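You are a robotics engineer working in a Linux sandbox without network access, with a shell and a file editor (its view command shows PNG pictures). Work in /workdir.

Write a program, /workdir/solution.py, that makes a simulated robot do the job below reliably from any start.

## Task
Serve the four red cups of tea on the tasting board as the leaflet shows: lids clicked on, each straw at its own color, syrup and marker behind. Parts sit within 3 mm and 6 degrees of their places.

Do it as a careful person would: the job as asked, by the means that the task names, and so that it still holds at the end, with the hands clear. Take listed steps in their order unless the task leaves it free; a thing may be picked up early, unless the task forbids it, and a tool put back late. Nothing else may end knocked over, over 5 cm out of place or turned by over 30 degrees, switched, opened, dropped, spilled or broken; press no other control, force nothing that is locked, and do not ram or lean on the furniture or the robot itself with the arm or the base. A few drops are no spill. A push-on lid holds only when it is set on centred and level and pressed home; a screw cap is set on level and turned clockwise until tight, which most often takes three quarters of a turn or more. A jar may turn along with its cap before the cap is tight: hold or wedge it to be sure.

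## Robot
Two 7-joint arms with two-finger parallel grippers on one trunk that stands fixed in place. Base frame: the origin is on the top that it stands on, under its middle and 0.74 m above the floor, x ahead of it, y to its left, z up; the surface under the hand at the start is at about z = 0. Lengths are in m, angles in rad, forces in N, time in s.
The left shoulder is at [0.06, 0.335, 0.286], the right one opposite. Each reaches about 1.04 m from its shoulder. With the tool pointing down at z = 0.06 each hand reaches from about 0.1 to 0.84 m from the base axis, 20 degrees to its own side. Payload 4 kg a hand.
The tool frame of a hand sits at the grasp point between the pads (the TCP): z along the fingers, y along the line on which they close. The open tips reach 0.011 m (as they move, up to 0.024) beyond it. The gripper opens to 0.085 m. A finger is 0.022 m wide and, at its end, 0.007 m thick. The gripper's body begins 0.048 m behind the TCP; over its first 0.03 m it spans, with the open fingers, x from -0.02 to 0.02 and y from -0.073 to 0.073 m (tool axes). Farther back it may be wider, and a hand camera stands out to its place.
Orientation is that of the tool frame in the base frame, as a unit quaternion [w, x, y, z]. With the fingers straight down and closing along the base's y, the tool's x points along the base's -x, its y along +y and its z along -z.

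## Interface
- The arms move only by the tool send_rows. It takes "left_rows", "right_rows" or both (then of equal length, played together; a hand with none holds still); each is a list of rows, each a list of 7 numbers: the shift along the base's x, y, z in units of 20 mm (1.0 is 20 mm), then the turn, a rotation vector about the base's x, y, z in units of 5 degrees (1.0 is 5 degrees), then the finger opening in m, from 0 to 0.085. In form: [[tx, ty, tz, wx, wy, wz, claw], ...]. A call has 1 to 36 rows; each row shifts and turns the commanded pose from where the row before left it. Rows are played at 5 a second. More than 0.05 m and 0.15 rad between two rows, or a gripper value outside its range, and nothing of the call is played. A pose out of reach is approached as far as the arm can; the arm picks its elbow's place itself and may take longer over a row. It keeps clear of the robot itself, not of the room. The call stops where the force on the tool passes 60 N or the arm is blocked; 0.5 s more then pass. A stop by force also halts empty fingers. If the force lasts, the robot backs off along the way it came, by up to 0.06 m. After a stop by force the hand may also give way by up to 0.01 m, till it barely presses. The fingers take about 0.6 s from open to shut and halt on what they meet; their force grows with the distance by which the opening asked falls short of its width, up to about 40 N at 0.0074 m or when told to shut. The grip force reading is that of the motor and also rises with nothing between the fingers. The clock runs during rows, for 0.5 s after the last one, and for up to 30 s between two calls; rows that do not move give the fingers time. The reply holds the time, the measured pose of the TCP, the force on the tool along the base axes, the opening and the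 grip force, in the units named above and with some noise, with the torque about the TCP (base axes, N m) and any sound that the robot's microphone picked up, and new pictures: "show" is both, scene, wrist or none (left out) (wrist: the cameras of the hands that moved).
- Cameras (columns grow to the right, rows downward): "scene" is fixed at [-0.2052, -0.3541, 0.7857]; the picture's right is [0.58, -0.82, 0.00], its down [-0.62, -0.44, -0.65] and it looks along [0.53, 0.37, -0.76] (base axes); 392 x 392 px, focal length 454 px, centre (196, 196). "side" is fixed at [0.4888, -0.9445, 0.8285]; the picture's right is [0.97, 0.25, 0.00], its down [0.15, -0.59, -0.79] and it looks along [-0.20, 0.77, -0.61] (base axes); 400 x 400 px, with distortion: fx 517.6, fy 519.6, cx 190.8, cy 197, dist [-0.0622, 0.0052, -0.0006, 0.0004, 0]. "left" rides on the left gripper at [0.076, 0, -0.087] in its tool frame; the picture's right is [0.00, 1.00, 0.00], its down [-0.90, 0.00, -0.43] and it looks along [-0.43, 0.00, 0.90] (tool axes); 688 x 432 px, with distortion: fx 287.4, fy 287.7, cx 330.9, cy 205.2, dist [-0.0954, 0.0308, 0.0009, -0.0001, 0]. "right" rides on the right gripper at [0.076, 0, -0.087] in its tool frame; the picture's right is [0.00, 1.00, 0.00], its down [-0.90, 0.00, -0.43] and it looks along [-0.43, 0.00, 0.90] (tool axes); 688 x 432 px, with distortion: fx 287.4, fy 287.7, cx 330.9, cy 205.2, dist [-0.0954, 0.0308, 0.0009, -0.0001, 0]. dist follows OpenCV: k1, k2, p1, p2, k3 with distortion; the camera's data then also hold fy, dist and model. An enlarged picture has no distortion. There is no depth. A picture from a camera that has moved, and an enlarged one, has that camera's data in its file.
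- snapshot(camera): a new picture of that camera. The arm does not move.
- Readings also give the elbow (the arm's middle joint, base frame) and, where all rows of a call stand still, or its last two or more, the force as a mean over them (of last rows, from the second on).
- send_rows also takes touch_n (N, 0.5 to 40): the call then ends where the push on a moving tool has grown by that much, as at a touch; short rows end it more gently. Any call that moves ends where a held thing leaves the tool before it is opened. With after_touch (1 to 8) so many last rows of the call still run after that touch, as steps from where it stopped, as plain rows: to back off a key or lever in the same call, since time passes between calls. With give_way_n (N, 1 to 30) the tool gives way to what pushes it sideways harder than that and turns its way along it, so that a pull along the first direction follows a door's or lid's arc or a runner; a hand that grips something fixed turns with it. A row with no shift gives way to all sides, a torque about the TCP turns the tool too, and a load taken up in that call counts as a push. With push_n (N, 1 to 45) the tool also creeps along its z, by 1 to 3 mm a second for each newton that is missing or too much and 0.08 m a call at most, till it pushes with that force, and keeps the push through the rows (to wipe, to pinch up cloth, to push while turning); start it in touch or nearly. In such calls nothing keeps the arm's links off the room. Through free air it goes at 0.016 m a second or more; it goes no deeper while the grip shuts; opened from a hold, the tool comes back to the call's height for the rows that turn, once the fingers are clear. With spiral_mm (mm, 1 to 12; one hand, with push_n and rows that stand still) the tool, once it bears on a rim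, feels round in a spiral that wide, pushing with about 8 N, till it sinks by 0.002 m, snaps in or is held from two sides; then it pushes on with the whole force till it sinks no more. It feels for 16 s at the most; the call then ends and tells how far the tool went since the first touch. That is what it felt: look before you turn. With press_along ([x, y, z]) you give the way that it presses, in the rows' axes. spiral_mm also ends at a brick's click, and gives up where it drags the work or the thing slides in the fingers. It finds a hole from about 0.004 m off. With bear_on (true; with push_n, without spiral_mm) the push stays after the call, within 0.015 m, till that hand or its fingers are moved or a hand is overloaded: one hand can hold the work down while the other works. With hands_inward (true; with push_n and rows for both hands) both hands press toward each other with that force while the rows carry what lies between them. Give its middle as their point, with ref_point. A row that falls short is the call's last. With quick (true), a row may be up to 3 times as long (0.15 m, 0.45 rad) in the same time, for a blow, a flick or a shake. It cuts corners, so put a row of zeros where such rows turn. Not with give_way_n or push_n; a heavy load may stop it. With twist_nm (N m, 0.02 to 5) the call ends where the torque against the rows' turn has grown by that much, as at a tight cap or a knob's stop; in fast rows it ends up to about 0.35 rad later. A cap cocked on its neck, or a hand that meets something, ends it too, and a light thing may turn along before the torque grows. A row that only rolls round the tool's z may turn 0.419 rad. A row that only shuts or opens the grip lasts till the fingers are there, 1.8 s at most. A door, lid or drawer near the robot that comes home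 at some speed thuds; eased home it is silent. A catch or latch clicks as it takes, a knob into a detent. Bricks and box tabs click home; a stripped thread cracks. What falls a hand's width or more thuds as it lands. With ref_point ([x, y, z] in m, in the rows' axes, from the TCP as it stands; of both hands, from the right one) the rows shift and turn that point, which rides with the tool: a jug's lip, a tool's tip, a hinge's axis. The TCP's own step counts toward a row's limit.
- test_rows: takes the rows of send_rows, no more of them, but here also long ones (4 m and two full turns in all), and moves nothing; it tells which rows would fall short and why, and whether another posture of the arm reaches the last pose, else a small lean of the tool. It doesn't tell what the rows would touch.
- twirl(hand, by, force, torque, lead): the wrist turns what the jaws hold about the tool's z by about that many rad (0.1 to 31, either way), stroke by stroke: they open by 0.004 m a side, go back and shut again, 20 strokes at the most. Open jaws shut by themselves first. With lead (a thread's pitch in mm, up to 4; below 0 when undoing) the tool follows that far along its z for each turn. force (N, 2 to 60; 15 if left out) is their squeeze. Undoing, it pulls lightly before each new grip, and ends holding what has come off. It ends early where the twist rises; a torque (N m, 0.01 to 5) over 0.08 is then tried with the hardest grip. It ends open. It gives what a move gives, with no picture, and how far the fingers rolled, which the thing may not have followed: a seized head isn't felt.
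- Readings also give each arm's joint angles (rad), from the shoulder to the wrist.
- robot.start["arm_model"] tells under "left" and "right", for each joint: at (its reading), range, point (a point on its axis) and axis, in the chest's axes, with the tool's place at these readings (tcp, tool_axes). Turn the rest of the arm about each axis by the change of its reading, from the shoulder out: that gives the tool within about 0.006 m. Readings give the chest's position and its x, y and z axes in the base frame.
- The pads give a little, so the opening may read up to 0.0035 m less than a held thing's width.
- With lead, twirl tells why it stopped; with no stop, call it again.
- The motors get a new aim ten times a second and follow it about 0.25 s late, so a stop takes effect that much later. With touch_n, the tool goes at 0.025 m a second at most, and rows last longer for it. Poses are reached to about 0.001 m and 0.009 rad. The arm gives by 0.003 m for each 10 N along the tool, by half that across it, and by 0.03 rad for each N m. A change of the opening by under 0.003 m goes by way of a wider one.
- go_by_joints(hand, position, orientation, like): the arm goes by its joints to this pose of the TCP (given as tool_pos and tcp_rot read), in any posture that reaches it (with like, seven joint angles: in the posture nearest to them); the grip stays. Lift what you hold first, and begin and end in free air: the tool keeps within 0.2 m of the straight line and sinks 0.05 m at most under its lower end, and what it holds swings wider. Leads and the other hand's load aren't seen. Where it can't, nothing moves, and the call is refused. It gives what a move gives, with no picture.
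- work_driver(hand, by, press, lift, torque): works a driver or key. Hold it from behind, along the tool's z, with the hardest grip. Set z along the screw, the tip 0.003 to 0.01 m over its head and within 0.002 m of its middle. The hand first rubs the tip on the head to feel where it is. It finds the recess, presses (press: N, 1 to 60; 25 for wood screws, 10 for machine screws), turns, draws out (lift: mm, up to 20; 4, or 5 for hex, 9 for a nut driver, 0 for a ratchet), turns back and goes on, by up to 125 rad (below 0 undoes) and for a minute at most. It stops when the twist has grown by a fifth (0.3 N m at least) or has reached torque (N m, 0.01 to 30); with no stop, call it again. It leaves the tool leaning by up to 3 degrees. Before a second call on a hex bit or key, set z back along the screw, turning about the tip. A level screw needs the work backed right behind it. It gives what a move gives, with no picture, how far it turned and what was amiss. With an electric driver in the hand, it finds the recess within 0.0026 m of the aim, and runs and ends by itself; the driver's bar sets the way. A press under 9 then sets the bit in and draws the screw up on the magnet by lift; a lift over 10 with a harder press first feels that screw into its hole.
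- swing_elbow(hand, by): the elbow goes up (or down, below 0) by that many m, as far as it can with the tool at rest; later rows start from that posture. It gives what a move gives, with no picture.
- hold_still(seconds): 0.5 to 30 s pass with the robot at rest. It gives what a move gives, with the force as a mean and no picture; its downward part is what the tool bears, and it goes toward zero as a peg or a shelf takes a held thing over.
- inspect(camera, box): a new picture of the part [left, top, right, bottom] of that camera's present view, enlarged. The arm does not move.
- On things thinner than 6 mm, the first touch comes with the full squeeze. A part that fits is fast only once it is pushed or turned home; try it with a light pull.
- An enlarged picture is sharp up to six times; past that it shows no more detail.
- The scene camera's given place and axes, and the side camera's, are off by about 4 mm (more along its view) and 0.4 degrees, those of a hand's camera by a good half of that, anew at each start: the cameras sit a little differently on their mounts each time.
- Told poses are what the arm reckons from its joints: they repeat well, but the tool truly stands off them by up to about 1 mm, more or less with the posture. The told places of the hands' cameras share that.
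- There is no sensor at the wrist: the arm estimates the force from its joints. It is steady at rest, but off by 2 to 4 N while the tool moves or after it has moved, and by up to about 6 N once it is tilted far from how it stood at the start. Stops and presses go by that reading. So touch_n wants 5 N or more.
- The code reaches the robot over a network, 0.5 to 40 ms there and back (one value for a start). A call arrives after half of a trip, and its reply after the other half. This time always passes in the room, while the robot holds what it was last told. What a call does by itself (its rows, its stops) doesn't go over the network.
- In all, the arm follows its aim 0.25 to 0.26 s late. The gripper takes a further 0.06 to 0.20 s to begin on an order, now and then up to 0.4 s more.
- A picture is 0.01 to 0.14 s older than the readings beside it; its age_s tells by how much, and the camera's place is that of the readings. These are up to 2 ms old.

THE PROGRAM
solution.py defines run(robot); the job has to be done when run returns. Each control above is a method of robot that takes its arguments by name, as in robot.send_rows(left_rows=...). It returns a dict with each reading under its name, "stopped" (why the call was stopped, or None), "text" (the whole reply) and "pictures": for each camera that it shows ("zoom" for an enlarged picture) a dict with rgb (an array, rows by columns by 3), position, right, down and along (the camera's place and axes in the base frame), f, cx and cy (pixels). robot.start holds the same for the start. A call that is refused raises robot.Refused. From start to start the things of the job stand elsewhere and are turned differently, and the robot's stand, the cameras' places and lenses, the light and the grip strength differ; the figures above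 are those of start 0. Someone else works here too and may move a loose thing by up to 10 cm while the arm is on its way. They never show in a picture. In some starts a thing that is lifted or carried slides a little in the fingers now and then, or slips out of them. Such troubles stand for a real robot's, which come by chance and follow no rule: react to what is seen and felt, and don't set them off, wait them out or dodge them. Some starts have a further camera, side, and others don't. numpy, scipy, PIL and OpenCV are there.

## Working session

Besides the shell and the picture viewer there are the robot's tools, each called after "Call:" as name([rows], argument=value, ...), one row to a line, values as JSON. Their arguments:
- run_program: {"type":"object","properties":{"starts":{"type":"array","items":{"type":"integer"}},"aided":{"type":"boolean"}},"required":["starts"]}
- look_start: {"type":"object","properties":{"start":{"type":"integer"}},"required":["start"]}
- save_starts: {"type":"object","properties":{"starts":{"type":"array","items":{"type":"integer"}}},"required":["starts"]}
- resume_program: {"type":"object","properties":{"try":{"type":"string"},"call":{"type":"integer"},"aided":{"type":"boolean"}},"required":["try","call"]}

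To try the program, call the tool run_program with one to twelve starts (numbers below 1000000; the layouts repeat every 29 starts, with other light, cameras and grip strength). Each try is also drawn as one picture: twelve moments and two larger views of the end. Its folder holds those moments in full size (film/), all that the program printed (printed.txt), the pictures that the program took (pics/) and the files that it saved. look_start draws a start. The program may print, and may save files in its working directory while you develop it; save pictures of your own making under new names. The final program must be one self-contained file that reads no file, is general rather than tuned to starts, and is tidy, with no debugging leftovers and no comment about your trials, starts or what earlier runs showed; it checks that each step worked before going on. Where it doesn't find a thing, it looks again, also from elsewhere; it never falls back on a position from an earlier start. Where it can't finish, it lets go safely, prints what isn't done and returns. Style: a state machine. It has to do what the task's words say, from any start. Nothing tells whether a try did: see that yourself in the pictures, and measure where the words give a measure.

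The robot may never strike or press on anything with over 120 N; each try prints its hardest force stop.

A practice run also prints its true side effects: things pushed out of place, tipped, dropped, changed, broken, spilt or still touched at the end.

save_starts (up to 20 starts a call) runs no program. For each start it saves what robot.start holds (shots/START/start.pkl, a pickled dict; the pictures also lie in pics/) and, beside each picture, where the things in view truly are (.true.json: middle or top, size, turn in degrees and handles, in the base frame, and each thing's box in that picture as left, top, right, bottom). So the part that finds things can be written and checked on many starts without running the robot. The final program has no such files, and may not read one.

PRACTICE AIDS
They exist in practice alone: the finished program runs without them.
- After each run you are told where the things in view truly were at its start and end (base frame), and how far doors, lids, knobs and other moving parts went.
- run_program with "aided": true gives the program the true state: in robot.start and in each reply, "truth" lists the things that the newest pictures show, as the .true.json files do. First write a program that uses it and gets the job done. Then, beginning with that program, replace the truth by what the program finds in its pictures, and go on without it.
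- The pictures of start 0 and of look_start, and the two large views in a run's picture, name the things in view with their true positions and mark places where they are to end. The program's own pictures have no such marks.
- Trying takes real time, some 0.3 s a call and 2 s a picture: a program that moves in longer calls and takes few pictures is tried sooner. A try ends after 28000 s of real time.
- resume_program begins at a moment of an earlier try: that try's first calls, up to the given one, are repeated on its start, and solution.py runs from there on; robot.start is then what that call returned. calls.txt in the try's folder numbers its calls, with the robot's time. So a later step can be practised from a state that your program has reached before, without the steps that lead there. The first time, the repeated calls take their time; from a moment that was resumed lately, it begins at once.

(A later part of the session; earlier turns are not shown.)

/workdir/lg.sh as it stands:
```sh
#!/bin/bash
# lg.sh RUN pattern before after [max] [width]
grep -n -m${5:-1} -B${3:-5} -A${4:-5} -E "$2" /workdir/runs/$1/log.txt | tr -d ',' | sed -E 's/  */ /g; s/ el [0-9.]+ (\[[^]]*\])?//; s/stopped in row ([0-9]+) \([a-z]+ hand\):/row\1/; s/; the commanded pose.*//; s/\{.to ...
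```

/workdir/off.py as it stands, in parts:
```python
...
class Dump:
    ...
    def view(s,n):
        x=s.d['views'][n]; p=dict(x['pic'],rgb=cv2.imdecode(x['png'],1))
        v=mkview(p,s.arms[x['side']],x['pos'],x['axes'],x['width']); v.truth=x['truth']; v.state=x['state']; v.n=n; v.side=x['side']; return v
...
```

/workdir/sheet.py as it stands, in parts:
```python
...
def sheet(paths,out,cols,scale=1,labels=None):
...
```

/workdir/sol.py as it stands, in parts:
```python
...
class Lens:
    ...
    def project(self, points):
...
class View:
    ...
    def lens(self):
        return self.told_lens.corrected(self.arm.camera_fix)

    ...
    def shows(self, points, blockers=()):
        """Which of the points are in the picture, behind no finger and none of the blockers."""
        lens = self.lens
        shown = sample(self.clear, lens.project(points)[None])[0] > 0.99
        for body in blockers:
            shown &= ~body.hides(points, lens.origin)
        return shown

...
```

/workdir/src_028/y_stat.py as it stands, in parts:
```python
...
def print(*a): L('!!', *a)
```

Call:
run_program(starts=[49,50,52,53,54,55,56,57])

```text
start 49: the program ran to its end; ended at 586 s after 413 calls; force stops 0; side effects: none; picture: runs/029_start49/film.png
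truly, at the start (base frame, m): tasting board middle [0.242, 0.003, 0.016], turned -95.0 degrees; sample cup middle [0.385, 0.217, 0.049], turned -90.0 degrees; reusable straw middle [0.395, -0.18, 0.055], turned -90.0 degrees; sample cup middle [0.385, 0.142, 0.049], turned -90.0 degrees; reusable straw middle [0.395, -0.108, 0.055], turned -90.0 degrees; sample cup middle [0.385, 0.067, 0.049], turned -90.0 degrees; reusable straw middle [0.395, -0.216, 0.055], turned -90.0 degrees; sample cup middle [0.385, -0.008, 0.049], turned -90.0 degrees; reusable straw middle [0.395, -0.144, 0.055], turned -90.0 degrees; syrup bottle middle [0.263, -0.293, 0.038], turned 117.0 degrees; order marker middle [0.395, -0.252, 0.057], turned -90.0 degrees; cup lid middle [0.103, -0.183, 0.007], turned -95.0 degrees; cup lid middle [0.116, 0.237, 0.007], turned -81.0 degrees; cup lid middle [0.296, -0.208, 0.007], turned -111.0 degrees; cup lid middle [0.279, 0.25, 0.007], turned 132.0 degrees; leaflet middle [0.559, -0.048, 0.133], turned -90.0 degrees
truly, at the end (base frame, m): tasting board middle [0.242, 0.003, 0.016], turned -95.0 degrees; sample cup middle [0.224, 0.118, 0.043], turned 152.0 degrees; reusable straw middle [0.223, 0.118, 0.071], turned 0.0 degrees; sample cup middle [0.22, 0.043, 0.043], turned -108.0 degrees; reusable straw middle [0.22, 0.043, 0.071], turned 0.0 degrees; sample cup middle [0.214, -0.033, 0.043], turned -151.0 degrees; reusable straw middle [0.214, -0.033, 0.071], turned 0.0 degrees; sample cup middle [0.208, -0.108, 0.043], turned -45.0 degrees; reusable straw middle [0.208, -0.108, 0.071], turned 15.0 degrees; syrup bottle middle [0.289, 0.074, 0.052], turned 57.0 degrees; order marker middle [0.278, -0.075, 0.06], turned 90.0 degrees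; cup lid middle [0.214, -0.033, 0.068], turned -35.0 degrees; cup lid middle [0.22, 0.043, 0.068], turned -126.0 degrees; cup lid middle [0.208, -0.108, 0.068], turned 157.0 degrees; cup lid middle [0.224, 0.118, 0.068], turned -121.0 degrees; thumb knob middle [0.235, 0.581, 0.123], turned -90.0 degrees
searches 0
calls 413 views 85 clock 585.6 cpu 37 setbacks 0

start 50: the program ran to its end; ended at 619 s after 423 calls; force stops 0; side effects: none; picture: runs/029_start50/film.png
truly, at the start (base frame, m): tasting board middle [0.289, -0.038, 0.016], turned -96.0 degrees; sample cup middle [0.435, 0.168, 0.049], turned -90.0 degrees; reusable straw middle [0.445, -0.23, 0.055], turned -90.0 degrees; sample cup middle [0.435, 0.093, 0.049], turned -90.0 degrees; reusable straw middle [0.445, -0.158, 0.055], turned -90.0 degrees; sample cup middle [0.435, 0.018, 0.049], turned -90.0 degrees; reusable straw middle [0.445, -0.266, 0.055], turned -90.0 degrees; sample cup middle [0.435, -0.057, 0.049], turned -90.0 degrees; reusable straw middle [0.445, -0.194, 0.055], turned -90.0 degrees; syrup bottle middle [0.179, -0.242, 0.038], turned 6.0 degrees; order marker middle [0.445, -0.302, 0.057], turned -90.0 degrees; cup lid middle [0.252, -0.245, 0.007], turned -91.0 degrees; cup lid middle [0.158, 0.207, 0.007], turned 131.0 degrees; cup lid middle [0.343, -0.251, 0.007], turned -114.0 degrees; cup lid middle [0.308, 0.193, 0.007], turned -166.0 degrees; leaflet middle [0.598, -0.028, 0.133], turned -92.0 degrees
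truly, at the end (base frame, m): tasting board middle [0.289, -0.038, 0.016], turned -96.0 degrees; sample cup middle [0.277, 0.077, 0.043], turned -58.0 degrees; reusable straw middle [0.277, 0.077, 0.071], turned 0.0 degrees; sample cup middle [0.269, 0.001, 0.043], turned -154.0 degrees; reusable straw middle [0.268, 0.001, 0.071], turned 180.0 degrees; sample cup middle [0.261, -0.073, 0.043], turned -108.0 degrees; reusable straw middle [0.262, -0.073, 0.071], turned 0.0 degrees; sample cup middle [0.253, -0.148, 0.043], turned -45.0 degrees; reusable straw middle [0.252, -0.147, 0.071], turned -180.0 degrees; syrup bottle middle [0.34, 0.032, 0.052], turned -99.0 degrees; order marker middle [0.323, -0.117, 0.06], turned 105.0 degrees; cup lid middle [0.253, -0.148, 0.068], turned -91.0 degrees; cup lid middle [0.269, 0.001, 0.068], turned -4.0 degrees; cup lid middle [0.261, -0.073, 0.068], turned 172.0 degrees; cup lid middle [0.277, 0.077, 0.068], turned -169.0 degrees; thumb knob middle [0.285, 0.531, 0.123], turned -90.0 degrees
searches 0
calls 423 views 83 clock 619.1 cpu 36 setbacks 0

start 52: the program ran to its end; ended at 590 s after 419 calls; force stops 0; side effects: none; picture: runs/029_start52/film.png
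truly, at the start (base frame, m): tasting board middle [0.317, -0.034, 0.016], turned -87.0 degrees; sample cup middle [0.435, 0.168, 0.049], turned -90.0 degrees; reusable straw middle [0.445, -0.23, 0.055], turned -90.0 degrees; sample cup middle [0.435, 0.093, 0.049], turned -90.0 degrees; reusable straw middle [0.445, -0.158, 0.055], turned -90.0 degrees; sample cup middle [0.435, 0.018, 0.049], turned -90.0 degrees; reusable straw middle [0.445, -0.266, 0.055], turned -90.0 degrees; sample cup middle [0.435, -0.057, 0.049], turned -90.0 degrees; reusable straw middle [0.445, -0.194, 0.055], turned -90.0 degrees; syrup bottle middle [0.181, -0.165, 0.038], turned 163.0 degrees; order marker middle [0.445, -0.302, 0.057], turned -90.0 degrees; cup lid middle [0.177, -0.282, 0.007], turned -86.0 degrees; cup lid middle [0.16, 0.128, 0.007], turned -91.0 degrees; cup lid middle [0.291, -0.309, 0.007], turned -126.0 degrees; cup lid middle [0.253, 0.208, 0.007], turned 71.0 degrees; leaflet middle [0.58, 0.029, 0.133], turned -91.0 degrees
truly, at the end (base frame, m): tasting board middle [0.317, -0.035, 0.016], turned -87.0 degrees; sample cup middle [0.286, 0.077, 0.043], turned -45.0 degrees; reusable straw middle [0.286, 0.077, 0.071], turned 1.0 degrees; sample cup middle [0.29, 0.003, 0.043], turned -91.0 degrees; reusable straw middle [0.29, 0.003, 0.071], turned -165.0 degrees; sample cup middle [0.294, -0.074, 0.043], turned -88.0 degrees; reusable straw middle [0.294, -0.074, 0.071], turned 0.0 degrees; sample cup middle [0.299, -0.149, 0.043], turned -152.0 degrees; reusable straw middle [0.299, -0.149, 0.071], turned -180.0 degrees; syrup bottle middle [0.355, 0.042, 0.052], turned 163.0 degrees; order marker middle [0.363, -0.107, 0.06], turned 105.0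 degrees; cup lid middle [0.294, -0.074, 0.068], turned -85.0 degrees; cup lid middle [0.29, 0.003, 0.068], turned 149.0 degrees; cup lid middle [0.299, -0.149, 0.068], turned -155.0 degrees; cup lid middle [0.286, 0.077, 0.068], turned 85.0 degrees; thumb knob middle [0.285, 0.531, 0.123], turned -90.0 degrees
searches 0
calls 419 views 88 clock 590.0 cpu 39 setbacks 0

start 53: the program ran to its end; ended at 556 s after 398 calls; force stops 0; side effects: none; picture: runs/029_start53/film.png
truly, at the start (base frame, m): tasting board middle [0.277, -0.053, 0.016], turned -88.0 degrees; sample cup middle [0.435, 0.168, 0.049], turned -90.0 degrees; reusable straw middle [0.445, -0.23, 0.055], turned -90.0 degrees; sample cup middle [0.435, 0.093, 0.049], turned -90.0 degrees; reusable straw middle [0.445, -0.158, 0.055], turned -90.0 degrees; sample cup middle [0.435, 0.018, 0.049], turned -90.0 degrees; reusable straw middle [0.445, -0.266, 0.055], turned -90.0 degrees; sample cup middle [0.435, -0.057, 0.049], turned -90.0 degrees; reusable straw middle [0.445, -0.194, 0.055], turned -90.0 degrees; syrup bottle middle [0.098, -0.047, 0.038], turned 150.0 degrees; order marker middle [0.445, -0.302, 0.057], turned -90.0 degrees; cup lid middle [0.153, -0.282, 0.007], turned -72.0 degrees; cup lid middle [0.189, 0.191, 0.007], turned -94.0 degrees; cup lid middle [0.274, -0.274, 0.007], turned -161.0 degrees; cup lid middle [0.355, 0.156, 0.007], turned 119.0 degrees; leaflet middle [0.616, 0.024, 0.133], turned -90.0 degrees
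truly, at the end (base frame, m): tasting board middle [0.277, -0.053, 0.016], turned -88.0 degrees; sample cup middle [0.247, 0.06, 0.043], turned -45.0 degrees; reusable straw middle [0.247, 0.06, 0.071], turned 0.0 degrees; sample cup middle [0.251, -0.016, 0.043], turned -92.0 degrees; reusable straw middle [0.252, -0.016, 0.071], turned -180.0 degrees; sample cup middle [0.253, -0.091, 0.043], turned -93.0 degrees; reusable straw middle [0.253, -0.091, 0.071], turned 0.0 degrees; sample cup middle [0.256, -0.167, 0.043], turned -151.0 degrees; reusable straw middle [0.257, -0.167, 0.071], turned 180.0 degrees; syrup bottle middle [0.317, 0.023, 0.052], turned 180.0 degrees; order marker middle [0.321, -0.127, 0.06], turned 104.0 degrees; cup lid middle [0.253, -0.091, 0.068], turned -43.0 degrees; cup lid middle [0.247, 0.06, 0.068], turned 145.0 degrees; cup lid middle [0.256, -0.167, 0.068], turned -175.0 degrees; cup lid middle [0.251, -0.016, 0.068], turned -136.0 degrees; thumb knob middle [0.285, 0.531, 0.123], turned -90.0 degrees
searches 0
calls 398 views 83 clock 556.1 cpu 37 setbacks 0

start 54: the program ran to its end; ended at 545 s after 395 calls; force stops 0; side effects: none; picture: runs/029_start54/film.png
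truly, at the start (base frame, m): tasting board middle [0.298, -0.042, 0.016], turned -93.0 degrees; sample cup middle [0.435, 0.168, 0.049], turned -90.0 degrees; reusable straw middle [0.445, -0.23, 0.055], turned -90.0 degrees; sample cup middle [0.435, 0.093, 0.049], turned -90.0 degrees; reusable straw middle [0.445, -0.158, 0.055], turned -90.0 degrees; sample cup middle [0.435, 0.018, 0.049], turned -90.0 degrees; reusable straw middle [0.445, -0.266, 0.055], turned -90.0 degrees; sample cup middle [0.435, -0.057, 0.049], turned -90.0 degrees; reusable straw middle [0.445, -0.194, 0.055], turned -90.0 degrees; syrup bottle middle [0.424, -0.406, 0.038], turned -175.0 degrees; order marker middle [0.445, -0.302, 0.057], turned -90.0 degrees; cup lid middle [0.173, -0.178, 0.007], turned -99.0 degrees; cup lid middle [0.194, 0.205, 0.007], turned -63.0 degrees; cup lid middle [0.222, -0.304, 0.007], turned -54.0 degrees; cup lid middle [0.297, 0.21, 0.007], turned -79.0 degrees; leaflet middle [0.598, -0.109, 0.133], turned -91.0 degrees
truly, at the end (base frame, m): tasting board middle [0.298, -0.042, 0.016], turned -93.0 degrees; sample cup middle [0.279, 0.072, 0.043], turned -59.0 degrees; reusable straw middle [0.278, 0.072, 0.071], turned 0.0 degrees; sample cup middle [0.275, -0.002, 0.043], turned -152.0 degrees; reusable straw middle [0.275, -0.002, 0.071], turned 90.0 degrees; sample cup middle [0.272, -0.079, 0.043], turned -106.0 degrees; reusable straw middle [0.271, -0.079, 0.071], turned 0.0 degrees; sample cup middle [0.267, -0.154, 0.043], turned -45.0 degrees; reusable straw middle [0.267, -0.154, 0.071], turned 0.0 degrees; syrup bottle middle [0.344, 0.031, 0.052], turned -40.0 degrees; order marker middle [0.336, -0.119, 0.06], turned 105.0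 degrees; cup lid middle [0.272, -0.079, 0.068], turned -55.0 degrees; cup lid middle [0.275, -0.002, 0.068], turned 177.0 degrees; cup lid middle [0.267, -0.154, 0.068], turned -69.0 degrees; cup lid middle [0.279, 0.072, 0.068], turned -108.0 degrees; thumb knob middle [0.285, 0.531, 0.123], turned -90.0 degrees
searches 0
calls 395 views 83 clock 545.1 cpu 39 setbacks 0

start 55: the program ran to its end; ended at 602 s after 425 calls; force stops 0; side effects: none; picture: runs/029_start55/film.png
truly, at the start (base frame, m): tasting board middle [0.279, -0.043, 0.016], turned -89.0 degrees; sample cup middle [0.435, 0.167, 0.049], turned -90.0 degrees; reusable straw middle [0.445, -0.23, 0.055], turned -90.0 degrees; sample cup middle [0.435, 0.092, 0.049], turned -90.0 degrees; reusable straw middle [0.445, -0.158, 0.055], turned -90.0 degrees; sample cup middle [0.433, 0.018, 0.049], turned -88.0 degrees; reusable straw middle [0.445, -0.266, 0.055], turned -90.0 degrees; sample cup middle [0.435, -0.058, 0.049], turned -90.0 degrees; reusable straw middle [0.445, -0.194, 0.055], turned -90.0 degrees; syrup bottle middle [0.161, -0.25, 0.038], turned 156.0 degrees; order marker middle [0.445, -0.302, 0.057], turned -90.0 degrees; cup lid middle [0.243, -0.289, 0.007], turned -68.0 degrees; cup lid middle [0.232, 0.212, 0.007], turned -58.0 degrees; cup lid middle [0.344, -0.295, 0.007], turned 24.0 degrees; cup lid middle [0.353, 0.202, 0.007], turned -95.0 degrees; leaflet middle [0.628, -0.048, 0.133], turned -91.0 degrees
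truly, at the end (base frame, m): tasting board middle [0.279, -0.043, 0.016], turned -89.0 degrees; sample cup middle [0.251, 0.07, 0.043], turned -44.0 degrees; reusable straw middle [0.251, 0.071, 0.071], turned 0.0 degrees; sample cup middle [0.253, -0.006, 0.043], turned -94.0 degrees; reusable straw middle [0.253, -0.006, 0.071], turned 0.0 degrees; sample cup middle [0.255, -0.081, 0.043], turned -152.0 degrees; reusable straw middle [0.255, -0.082, 0.071], turned -30.0 degrees; sample cup middle [0.256, -0.155, 0.043], turned -30.0 degrees; reusable straw middle [0.255, -0.155, 0.071], turned 0.0 degrees; syrup bottle middle [0.32, 0.033, 0.052], turned 111.0 degrees; order marker middle [0.322, -0.117, 0.06], turned 99.0 degrees; cup lid middle [0.256, -0.155, 0.068], turned -8.0 degrees; cup lid middle [0.251, 0.07, 0.068], turned 137.0 degrees; cup lid middle [0.255, -0.081, 0.068], turned -18.0 degrees; cup lid middle [0.253, -0.006, 0.068], turned -139.0 degrees; thumb knob middle [0.285, 0.531, 0.123], turned -90.0 degrees
searches 0
calls 425 views 83 clock 602.5 cpu 37 setbacks 0

start 56: the program ran to its end; ended at 566 s after 405 calls; force stops 0; side effects: none; picture: runs/029_start56/film.png
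truly, at the start (base frame, m): tasting board middle [0.265, 0.006, 0.016], turned -87.0 degrees; sample cup middle [0.385, 0.218, 0.049], turned -90.0 degrees; reusable straw middle [0.395, -0.18, 0.055], turned -90.0 degrees; sample cup middle [0.385, 0.143, 0.049], turned -90.0 degrees; reusable straw middle [0.395, -0.108, 0.055], turned -90.0 degrees; sample cup middle [0.385, 0.068, 0.049], turned -90.0 degrees; reusable straw middle [0.395, -0.216, 0.055], turned -90.0 degrees; sample cup middle [0.385, -0.007, 0.049], turned -90.0 degrees; reusable straw middle [0.395, -0.144, 0.055], turned -90.0 degrees; syrup bottle middle [0.121, -0.082, 0.038], turned -124.0 degrees; order marker middle [0.395, -0.252, 0.057], turned -90.0 degrees; cup lid middle [0.117, -0.193, 0.007], turned -98.0 degrees; cup lid middle [0.099, 0.184, 0.007], turned -87.0 degrees; cup lid middle [0.299, -0.229, 0.007], turned -87.0 degrees; cup lid middle [0.275, 0.237, 0.007], turned -105.0 degrees; leaflet middle [0.549, 0.037, 0.133], turned -95.0 degrees
truly, at the end (base frame, m): tasting board middle [0.265, 0.006, 0.016], turned -87.0 degrees; sample cup middle [0.231, 0.117, 0.043], turned 151.0 degrees; reusable straw middle [0.23, 0.117, 0.071], turned 0.0 degrees; sample cup middle [0.238, 0.043, 0.043], turned -92.0 degrees; reusable straw middle [0.238, 0.043, 0.071], turned -90.0 degrees; sample cup middle [0.243, -0.033, 0.043], turned -93.0 degrees; reusable straw middle [0.243, -0.033, 0.071], turned 0.0 degrees; sample cup middle [0.248, -0.108, 0.043], turned -153.0 degrees; reusable straw middle [0.248, -0.108, 0.071], turned 30.0 degrees; syrup bottle middle [0.303, 0.083, 0.052], turned 146.0 degrees; order marker middle [0.311, -0.067, 0.06], turned 90.0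 degrees; cup lid middle [0.243, -0.033, 0.068], turned -39.0 degrees; cup lid middle [0.238, 0.043, 0.068], turned 153.0 degrees; cup lid middle [0.248, -0.108, 0.068], turned -71.0 degrees; cup lid middle [0.231, 0.117, 0.068], turned -90.0 degrees; bearing bridge middle [0.235, 0.525, 0.112], turned -90.0 degrees
insert: the pink straw met something on its way down
searches 0
calls 405 views 85 clock 565.9 cpu 38 setbacks 1

start 57: the program ran to its end; ended at 563 s after 398 calls; force stops 0; side effects: none; picture: runs/029_start57/film.png
truly, at the start (base frame, m): tasting board middle [0.246, 0.017, 0.016], turned -82.0 degrees; sample cup middle [0.385, 0.218, 0.049], turned -90.0 degrees; reusable straw middle [0.395, -0.18, 0.055], turned -90.0 degrees; sample cup middle [0.385, 0.143, 0.049], turned -90.0 degrees; reusable straw middle [0.395, -0.108, 0.055], turned -90.0 degrees; sample cup middle [0.385, 0.068, 0.049], turned -90.0 degrees; reusable straw middle [0.395, -0.216, 0.055], turned -90.0 degrees; sample cup middle [0.385, -0.007, 0.049], turned -90.0 degrees; reusable straw middle [0.395, -0.144, 0.055], turned -90.0 degrees; syrup bottle middle [0.328, -0.341, 0.038], turned -46.0 degrees; order marker middle [0.395, -0.252, 0.057], turned -90.0 degrees; cup lid middle [0.071, -0.137, 0.007], turned -107.0 degrees; cup lid middle [0.198, 0.239, 0.007], turned -9.0 degrees; cup lid middle [0.287, -0.258, 0.007], turned -76.0 degrees; cup lid middle [0.28, 0.25, 0.007], turned -91.0 degrees; leaflet middle [0.552, -0.091, 0.133], turned -89.0 degrees
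truly, at the end (base frame, m): tasting board middle [0.246, 0.017, 0.016], turned -82.0 degrees; sample cup middle [0.204, 0.126, 0.043], turned 150.0 degrees; reusable straw middle [0.204, 0.126, 0.071], turned 0.0 degrees; sample cup middle [0.216, 0.051, 0.043], turned -94.0 degrees; sample cup middle [0.226, -0.023, 0.043], turned -94.0 degrees; reusable straw middle [0.226, -0.023, 0.071], turned 0.0 degrees; sample cup middle [0.237, -0.098, 0.043], turned -152.0 degrees; syrup bottle middle [0.277, 0.098, 0.052], turned -1.0 degrees; order marker middle [0.296, -0.05, 0.06], turned 90.0 degrees; cup lid middle [0.226, -0.023, 0.068], turned -41.0 degrees; cup lid middle [0.204, 0.126, 0.068], turned 110.0 degrees; cup lid middle [0.237, -0.098, 0.068], turned -152.0 degrees; cup lid middle [0.216, 0.051, 0.068], turned -167.0 degrees; thumb knob middle [0.235, 0.581, 0.123], turned -90.0 degrees; bearing bridge middle [0.235, 0.525, 0.112], turned -90.0 degrees; thumb knob middle [0.235, 0.469, 0.123], turned -90.0 degrees
searches 0
calls 398 views 83 clock 562.9 cpu 37 setbacks 0
```

View /workdir/runs/029_start57/film.png

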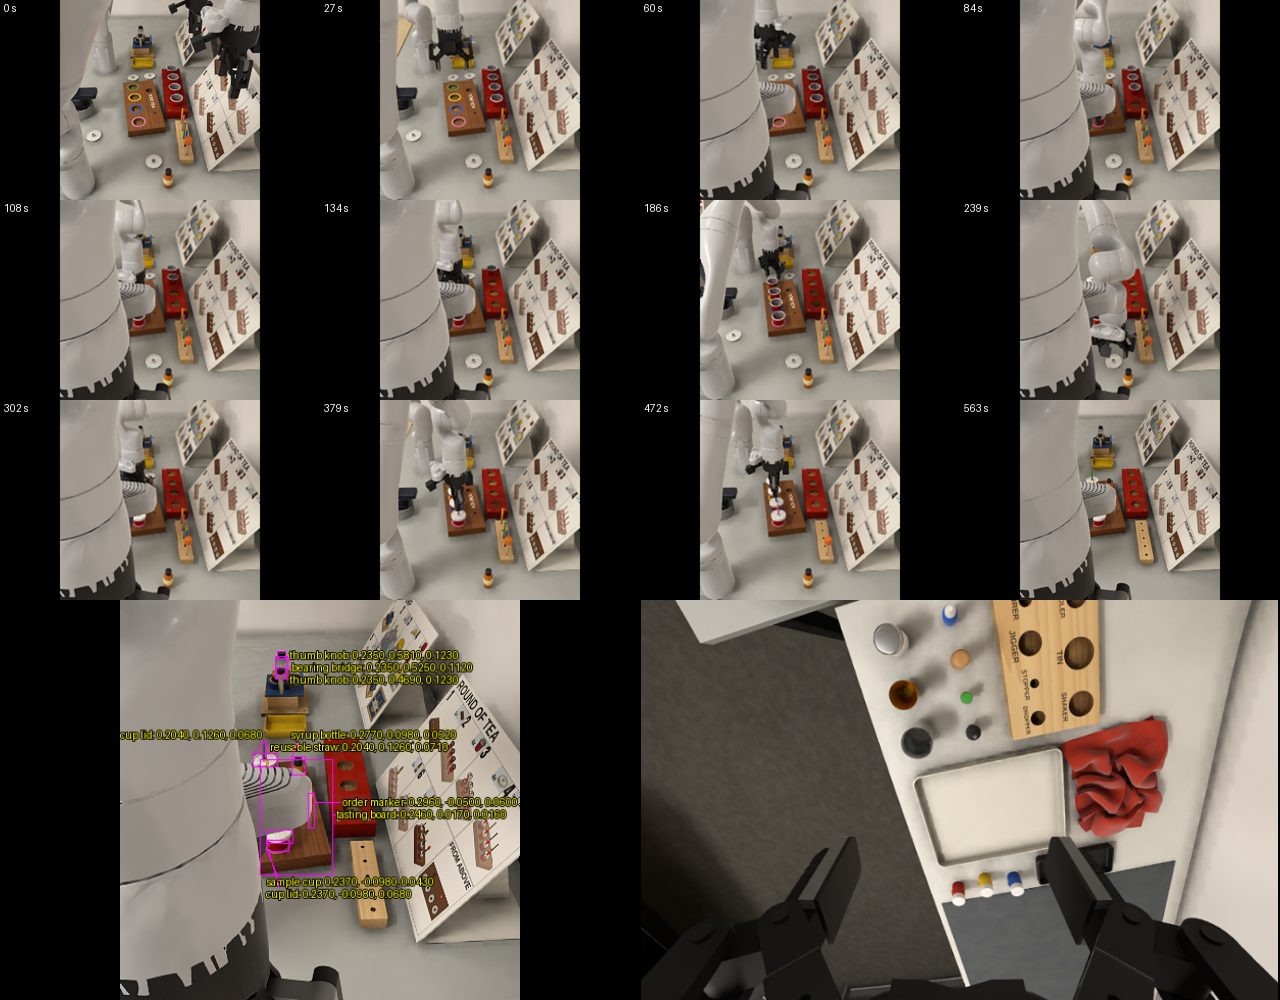

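```bash
cd /workdir && ./lg.sh 029_start56 "!! insert" 14 22 1 170; ls runs/029_start57 runs/029_start57/film
```

```text
317- 358.1 fit straw [50] 0.92 [393.7 -143.7 6.0] d [-0.2 -0.3 -0.1] lean [0.0 0.0] 
318- 358.1 fit straw [50 49] 0.88 [393.7 -144.0 5.6] d [-0.1 -0.3 -0.4] lean [0.0 0.0] 
319- 359.1 #265 r 2r [393.8 -144.0 101.3] F [0.2 -1.4 -0.3] w 0.0184 0.2
320- 360.0 #266 r 1r [393.7 -144.0 101.2] F [0.5 -1.6 -0.6] w 0.0056 30.3
321- 361.7 #267 r 6r [394.0 -144.1 136.7] F [-0.5 -0.3 -1.1] w 0.0056 30.5
322- 361.7 CARRY
323- 368.9 #269 r 33r [300.6 -95.1 194.8] F [1.0 -0.7 -0.9] w 0.0056 30.1 
324- 368.9 AIM
325- 368.9 fit straw [51] 0.72 [300.8 -94.6 99.2] d [-0.4 0.6 -0.0] lean [-0.2 -0.2] 
326- 368.9 fit straw [51] 0.92 [296.3 -95.5 90.6] d [-5.0 -0.3 -8.6] lean [1.8 0.2] 
327- 368.9 fit lid [52] 0.92 [246.1 -109.2 62.3] d [-1.6 0.2 0.8] lean [0.3 0.4] 
328- 368.9 INSERT
329- 370.6 #272 r 5r [246.9 -110.2 194.6] F [1.3 0.5 0.2] w 0.0056 30.3
330- 371.7 #273 r 3r [247.2 -110.0 189.6] F [0.4 -0.7 2.4] w 0.0056 30.5T row3 TOUCH
331: 371.7 !! insert: the pink straw met something on its way down
332- 371.7 RECOVER
333- 372.8 #274 r 3r [247.1 -110.4 209.2] F [-0.6 -1.0 -1.5] w 0.0056 29.9
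334- 372.8 CARRY
335- 374.4 #276 r 5r [302.6 -95.4 203.9] F [-2.5 -1.7 0.0] w 0.0056 30.7
336- 374.4 AIM
337- 374.4 fit straw [53] 0.85 [301.2 -95.6 99.6] d [-0.1 -0.5 -0.1] lean [0.2 0.1] 
338- 374.4 fit straw [53] 0.92 [304.1 -94.9 92.1] d [2.8 0.2 -7.6] lean [-2.6 -0.6] 
339- 374.4 fit lid [54] 0.93 [246.2 -108.9 62.5] d [-1.5 0.4 1.0] lean [0.3 0.4] 
340- 374.4 INSERT
341- 376.0 #279 r 5r [249.5 -108.2 203.9] F [0.2 -1.6 0.9] w 0.0056 30.0
342- 377.3 #280 r 4r [249.3 -108.1 193.4] F [0.2 -0.7 1.0] w 0.0056 30.2T 
343- 378.2 #281 r 2r [250.1 -108.8 193.5] F [-0.4 -0.7 1.5] w 0.0056 30.5
344- 382.8 #282 r 22r [249.8 -108.3 138.8] F [0.5 -1.3 0.7] w 0.0056 30.8 T row20 TOUCH
345- 382.8 RELEASE
346- 384.2 #283 r 1r [249.6 -109.0 138.6] F [-0.1 -0.9 0.0] w 0.0179 0.1
347- 385.3 #284 r 3r [250.1 -109.6 163.4] F [-1.0 -1.7 -0.9] w 0.0179 0.0
348- 385.3 fit straw [55] 0.85 [246.1 -108.7 24.3] d [-0.1 0.2 -0.2] lean [-0.0 0.0] 
349- 385.3 CHOOSE
350- 385.3 APPROACH the yellow straw right cost 0.2 yaw 0.0 slant 0.0 h 0.075 [396.4 -109.8 3.4] lean 0.0
351- 388.6 #287 r 6r [396.2 -109.0 147.9] F [-0.5 -1.1 -0.8] w 0.0179 0.0
352- 388.6 fit straw [56] 0.83 [394.7 -108.2 3.7] d [-1.7 1.6 0.3] lean [0.0 0.0] 
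353- 388.6 colour yellow {'blue': 0.0 'pink': 0.0 'green': 0.0 'yellow': 1.0}
runs/029_start57:
calls.txt
dump.pkl
film
film.png
log.txt
pics
printed.txt
solution.py

runs/029_start57/film:
00_0s.png
01_27s.png
02_60s.png
03_84s.png
04_108s.png
05_134s.png
06_186s.png
07_239s.png
08_302s.png
09_379s.png
10_472s.png
11_563s.png
```

```bash
cd /workdir && cat sheet.py && cat > fin.py <<'EOF'
# fin.py RUN... : the review pictures of runs, cropped round the board
from off import *
import sys
ims=[];names=[]
for run in sys.argv[1:]:
    D=Dump(run); ns=[i for i,v in enumerate(D.d['views']) if v['state']=='review'][-4:]
    seats=[f for f in D.fits if f[0]=='review']
    if not seats: print(run,'no review'); continue
    pts=np.array([f[3]+(0,0,z) for f in seats for z in (0.0,0.08)])
    best=None
    for n in ns[::-1]:
        v=D.view(n); p=v.lens.project(pts); sh=v.shows(pts).mean()
        sc=sh+0.0005*np.ptp(p,axis=0).max()+0.3*np.hypot(*(v.lens.origin-pts.mean(0))[:2])
        if best is None or sc>best[0]: best=(sc,v,p)
    _,v,p=best; c=(p.min(0)+p.max(0))/2; s=int(np.ptp(p,axis=0).max()*1.25)+30
    im=cv2.getRectSubPix(v.rgb.astype(np.uint8),(s,s),(float(c[0]),float(c[1])))
    ims.append(cv2.resize(im,(400,400),interpolation=cv2.INTER_CUBIC)); names.append(run)
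sheet(ims,'a.png',4,1.0,names)
EOF
python3 fin.py $(ls runs | grep ^029)
```

```text
import sys,numpy as np
from PIL import Image,ImageDraw
def sheet(paths,out,cols,scale=1,labels=None):
    ims=[Image.open(p).convert('RGB') if isinstance(p,str) else Image.fromarray(p) for p in paths]
    ims=[i.resize((int(i.width*scale),int(i.height*scale)),Image.LANCZOS) for i in ims]
    w=max(i.width for i in ims);h=max(i.height for i in ims)
    rows=(len(ims)+cols-1)//cols
    S=Image.new('RGB',(w*cols,h*rows))
    for k,i in enumerate(ims):
        S.paste(i,((k%cols)*w,(k//cols)*h))
        if labels: ImageDraw.Draw(S).text(((k%cols)*w+3,(k//cols)*h+3),str(labels[k]),fill=(255,0,255))
    S.save(out)
```

View /workdir/a.png

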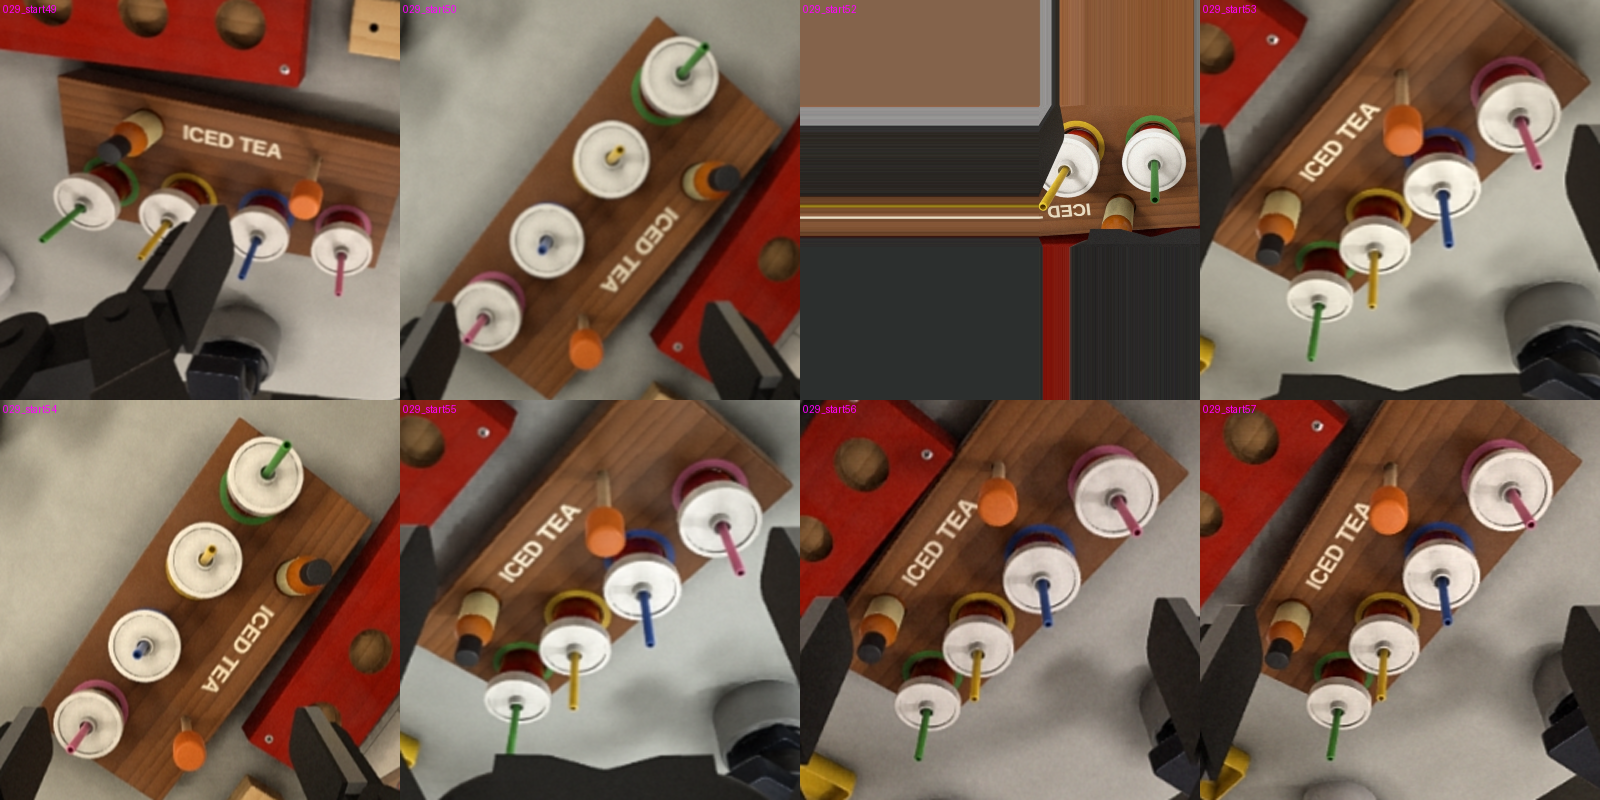

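```bash
cd /workdir && wc -l cases.py t1[0-4].py && cat cases.py && cat t14.py && cat src/y_stat.py
```

```text
  21 cases.py
  15 t10.py
  17 t11.py
  10 t12.py
  15 t13.py
  26 t14.py
 104 total
from off import *
import glob, os
KIND={k.name:k for k in LEAFLET_ORDER}
def all_cases(pat='02[23]_*'):
    for d in sorted(glob.glob('runs/'+pat)):
        if not os.path.exists(d+'/cases.pkl'): continue
        run=d[5:]; D=Dump(run)
        for i,c in enumerate(pickle.load(open(d+'/cases.pkl','rb'))):
            c['run']=run; c['D']=D; c['id']=run[:3]+'s'+run[9:]+'.'+str(i); yield c
if __name__=='__main__':
    ims=[];names=[]
    for c in all_cases():
        t=c['truth']
        if t and t['tilt']==0 and t['foot_top_z'][0]<0.002: continue
        if c['kind']=='cup': continue
        p=np.array(t['centre']) if t and t['tilt'] else c['at']
        vs=[c['D'].view(n) for n in c['views']]
        v=min(vs,key=lambda v:apart(v.lens.origin,p)+(0 if v.shows(p[None])[0] else 1))
        px=v.lens.project(p)
        ims.append(cv2.getRectSubPix(v.rgb.astype(np.uint8),(170,170),(float(px[0]),float(px[1])))); names.append(c['id'])
    sheet(ims,'a.png',7,1.15,names)
from off import *
import glob, sys
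from multiprocessing import Pool
def one(run):
    D=Dump(run[5:]); vs=[D.view(n) for n in range(len(D.d['views'])) if D.d['views'][n]['state']=='survey']
    T={}
    for v in vs:
        for t in v.truth:
            if 'straw' in t['name'] or 'marker' in t['name']: T[t['name']+str(round(t['centre'][1],2))]=t
    mk=[t for t in T.values() if 'marker' in t['name']][0]['centre']; st=[t['centre'] for t in T.values() if 'straw' in t['name']]
    res=[]
    for hi,cap in ((349,0),(356,1),(362,1)):
        def lk(view,z):
            im=view.tint(290,hi,0.26)*(ramp(view.hsv[...,1],0.72,0.58) if cap else 1)
            column = np.stack([from_above(view, im, z + h) for h in np.linspace(0.029, 0.091, 5)])
            column = 0.5 * (column.mean(0) + column.min(0))
            return column - circle_mean(column, 0.008)
        sc=combined(lk,vs,STRAWS.rest,STRAW.height)[...,0]
        sc[np.linalg.norm(PLAN-at_height(mk,0),axis=2)>0.26]=0
        pk=peaks(sc,8,0.02)
        good=[sc[cell_of(p)] for p in pk if min(apart(p,s) for s in st)<0.008]; bad=[sc[cell_of(p)] for p in pk if min(apart(p,s) for s in st)>=0.008]
        res.append('%.2f/%.2f/%.2f'%(max(good+[0]),sorted(good+[0,0])[-2],max(bad+[0])))
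    return run[5:],res
if __name__=='__main__':
    with Pool(4) as p:
        for r in p.map(one,sorted(glob.glob('runs/02[0-3]_*')+glob.glob('runs/027_*'))): print(*r)
_G['want'] = lambda job: job.plan.part.kind in _G['kinds']
def _search(self):
    _G['state'] = 'search'
    part = self.plan.part; self.rise(); at = part.body.foot; ns = []
    for turn in (0.0, 1.5, 3.0):
        ns.append(self.view_from(at + 0.07 * level(self.plan.yaw + self.arm.sign * turn), 0.3, self.plan.yaw + self.arm.sign * turn).n)
    name = {CUPS: 'sample cup', LIDS: 'cup lid', STRAWS: 'straw', SYRUP: 'bottle', MARKERS: 'marker'}[part.kind]
    known = [p.body.at(p.kind.shape.height / 2) for p in self.scene.parts if p is not part] + _G.setdefault('seen', [])
    ts = [t for n in ns for t in _G['views'][n]['truth'] if name in t['name'] and min(np.linalg.norm(t['centre'] - k) for k in known) > 0.008]
    t = ts[-1] if ts else None
    if t: _G['seen'].append(np.array(t['centre']))
    _G.setdefault('cases', []).append(dict(kind=part.kind.name, label=part.label, at=at, views=ns, truth=t, scene=pickle.dumps(dict(board=(self.scene.board.foot, self.scene.board.axes), stands=[vars(b) for b in self.scene.stands], parts=[(p.kind.name, p.label, p.body.foot, p.body.axes) for p in self.scene.parts if p is not part]))))
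    pickle.dump(_G['cases'], open('cases.pkl', 'wb'))
    _print(part.kind.name, 'z', round(self.arm.pos[2], 2), *([_mm(np.subtract(t['centre'], at_height(at, 0))), 'tilt', t['tilt']] if t else ['not seen']))
    self.setbacks = 0
    self.scene.parts.remove(part)
    if t: self.scene.stands.append(Block(np.array(t['centre']), t['foot_top_z'][1], 0.02))
    return State.CHOOSE
Job.search = _search
_survey = Job.survey
def _sv(self):
    r = _survey(self)
    _G['kinds'] = KINDS(self)
    return r
Job.survey = _sv
def print(*a): L('!!', *a)
```

```bash
cd /workdir && grep -n -A42 "OFFER" runs/028_start20/log.txt | tr -d ',' | sed -E 's/  */ /g' | cut -c1-190 | head -60
```

```text
303: 484.1 OFFER
304- 489.9 #302 r 26r [223.0 -10.7 266.9] F [0.0 0.2 0.6] w 0.0536 24.6 el 0.69 [0.9 0.29 -0.28 1.67 0.1 1.34 0.1] 
305- 495.6 #303 r 26r [359.8 -0.2 390.8] F [-0.4 0.5 0.6] w 0.0536 24.3 el 0.68 [0.48 0.37 -0.56 1.19 0.19 1.63 2.18] 
306- 501.9 #304 go_by_joints [359.7 0.3 389.8] el [0.2939 -0.606 0.5011] [-0.83 1.05 -1.65 2.22 -0.93 0.26 2.07] 
307- 501.9 fit lid [69] 0.45 [360.6 15.4 388.1] d [0.9 -0.1 -0.8] lean [-0.3 56.8] true [359.0 21.0 389.0] tilt 82 err [1.6 0.9 -0.1]
308- 501.9 fit lid [69] 0.39 [360.4 12.6 388.9] d [0.7 -2.9 0.0] lean [-0.2 57.1] true [359.0 21.0 389.0] tilt 82 err [1.4 -1.9 0.4]
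309- 501.9 TAKE
310- 503.3 #306 l 1r [232.2 604.0 360.3] F [0.5 0.1 1.5] w 0.0664 0.0 el 0.71 
311- 508.3 #307 go_by_joints [359.8 136.5 404.8] el [0.1498 0.4429 0.6811] [-0.85 0.36 -0.61 2.15 -1.15 1.49 0.85] 
312- 511.0 #308 l 11r [360.0 87.9 397.6] F [-3.3 -2.1 -0.3] w 0.0664 0.0 el 0.68 [-0.74 0.36 -0.65 2.2 -1.26 1.36 0.88] {'touch_n': 6} 
313- 511.0 fit lid [70] 0.75 [360.1 14.6 388.0] d [-0.5 -0.8 -0.1] lean [-1.9 56.7] true [360.0 21.0 388.0] tilt 82 err [-0.1 0.0 0.9]
314- 512.0 #310 l 2r [357.7 85.9 397.6] F [-4.2 -1.3 0.4] w 0.0664 0.1 el 0.69 
315- 512.9 #311 l 2r [357.8 85.8 398.6] F [-2.0 -2.1 -0.6] w 0.0664 0.0 el 0.68 
316- 515.6 #312 l 11r [359.4 37.0 390.0] F [-3.5 -0.2 0.3] w 0.0664 0.0 el 0.68 [-0.61 0.36 -0.7 2.26 -1.44 1.22 0.94] {'touch_n': 6} 
317- 515.6 fit lid [71] 0.69 [360.2 14.2 388.0] d [0.1 -0.4 0.0] lean [-2.0 56.7] true [360.0 21.0 388.0] tilt 82 err [-0.0 -0.4 0.9]
318- 516.6 #314 l 2r [359.1 36.1 390.9] F [-3.5 -0.7 -0.3] w 0.0664 0.1 el 0.68 
319- 518.1 #315 l 1r [359.1 36.2 390.8] F [-3.1 -1.6 -1.3] w 0.0544 24.8 el 0.68 
320- 519.5 #316 r 1r [360.2 0.0 390.0] F [2.2 0.9 -0.2] w 0.0636 0.0 el 0.5 
321- 521.6 #317 r 8r [360.6 -89.5 401.1] F [2.3 0.8 0.3] w 0.0636 0.0 el 0.53 
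322- 522.5 #318 r 2r [360.6 -89.6 401.0] F [2.3 0.2 0.5] w 0.0636 0.0 el 0.53 
323- 530.1 #319 go_by_joints [231.3 -604.4 359.6] el [0.0582 -0.3429 0.7061] [-1.26 0.03 -0.26 1.66 0.01 1.45 2.35] 
324- 531.0 #320 l 2r [359.1 36.2 390.9] F [-3.0 -2.8 -1.4] w 0.0544 25.2 el 0.68 
325- 531.0 #321 REFUSED go_by_joints it found no way there; nothing moved
326- 531.0 !! take: it found no way there; nothing moved
327- 531.0 RECOVER
328- 532.1 #322 l 3r [359.8 36.2 411.5] F [-2.7 -1.4 -1.5] w 0.0544 25.1 el 0.69 
329- 532.1 CARRY
330- 533.1 #323 l 2r [359.7 36.2 411.3] F [-2.6 -0.7 -1.8] w 0.0544 25.3 el 0.69 
331- 541.6 #324 go_by_joints [360.0 0.1 390.2] el [0.1601 0.2398 0.685] [0.78 0.33 -0.08 1.2 0.03 1.62 2.33] 
332- 545.3 #326 l 16r [234.7 -58.5 119.1] F [-0.6 0.1 1.2] w 0.0544 25.2 el 0.65 [1.19 0.51 0.06 1.85 -0.04 0.78 0.98] 
333- 545.3 AIM
334- 545.3 fit lid [72] 0.75 [234.5 -58.2 97.6] d [-0.1 0.5 0.8] lean [-0.2 -0.4] true [235.0 -58.0 104.0] tilt 1 err [-0.5 -0.2 0.1]
335- 545.3 fit lid [72] 0.75 [234.5 -58.2 97.8] d [-0.2 0.4 0.9] lean [-0.2 -0.4] true [235.0 -58.0 104.0] tilt 1 err [-0.6 -0.3 0.3]
336- 545.3 fit cup [73] 0.94 [207.7 -105.6 20.4] d [0.5 1.0 -0.1] lean [-0.6 -0.5] true [207.0 -106.0 43.0] tilt 0 err [0.4 0.2 0.9]
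337- 545.3 INSERT
338- 547.1 #329 l 5r [207.4 -106.1 119.4] F [-0.6 0.6 1.2] w 0.0544 25.6 el 0.64 
339- 548.8 #330 l 6r [207.9 -106.4 94.9] F [-0.2 -0.4 2.2] w 0.0544 25.4 el 0.63 {'touch_n': 6} 
340- 549.7 #331 l 2r [208.1 -105.3 95.2] F [0.2 -1.8 2.0] w 0.0544 25.0 el 0.63 
341- 550.6 #332 l 2r [208.0 -105.3 95.1] F [-0.1 -2.1 2.3] w 0.0544 25.1 el 0.63 
342- 551.5 #333 l 2r [208.0 -106.3 94.8] F [-0.4 -1.5 2.3] w 0.0544 24.9 el 0.63 
343- 552.4 #334 l 2r [208.0 -106.3 94.9] F [-0.6 -1.3 2.5] w 0.0544 25.4 el 0.63 
344- 553.3 #335 l 2r [208.2 -105.7 95.1] F [-0.4 -2.1 2.8] w 0.0544 24.9 el 0.63 
345- 555.2 #336 l 7r [207.9 -105.5 84.3] F [-2.0 1.3 2.9] w 0.0544 24.8 el 0.63 {'touch_n': 6} stopped in row 7 (left hand): TOUCH; the commanded pose now lies on the row's line as far along
```

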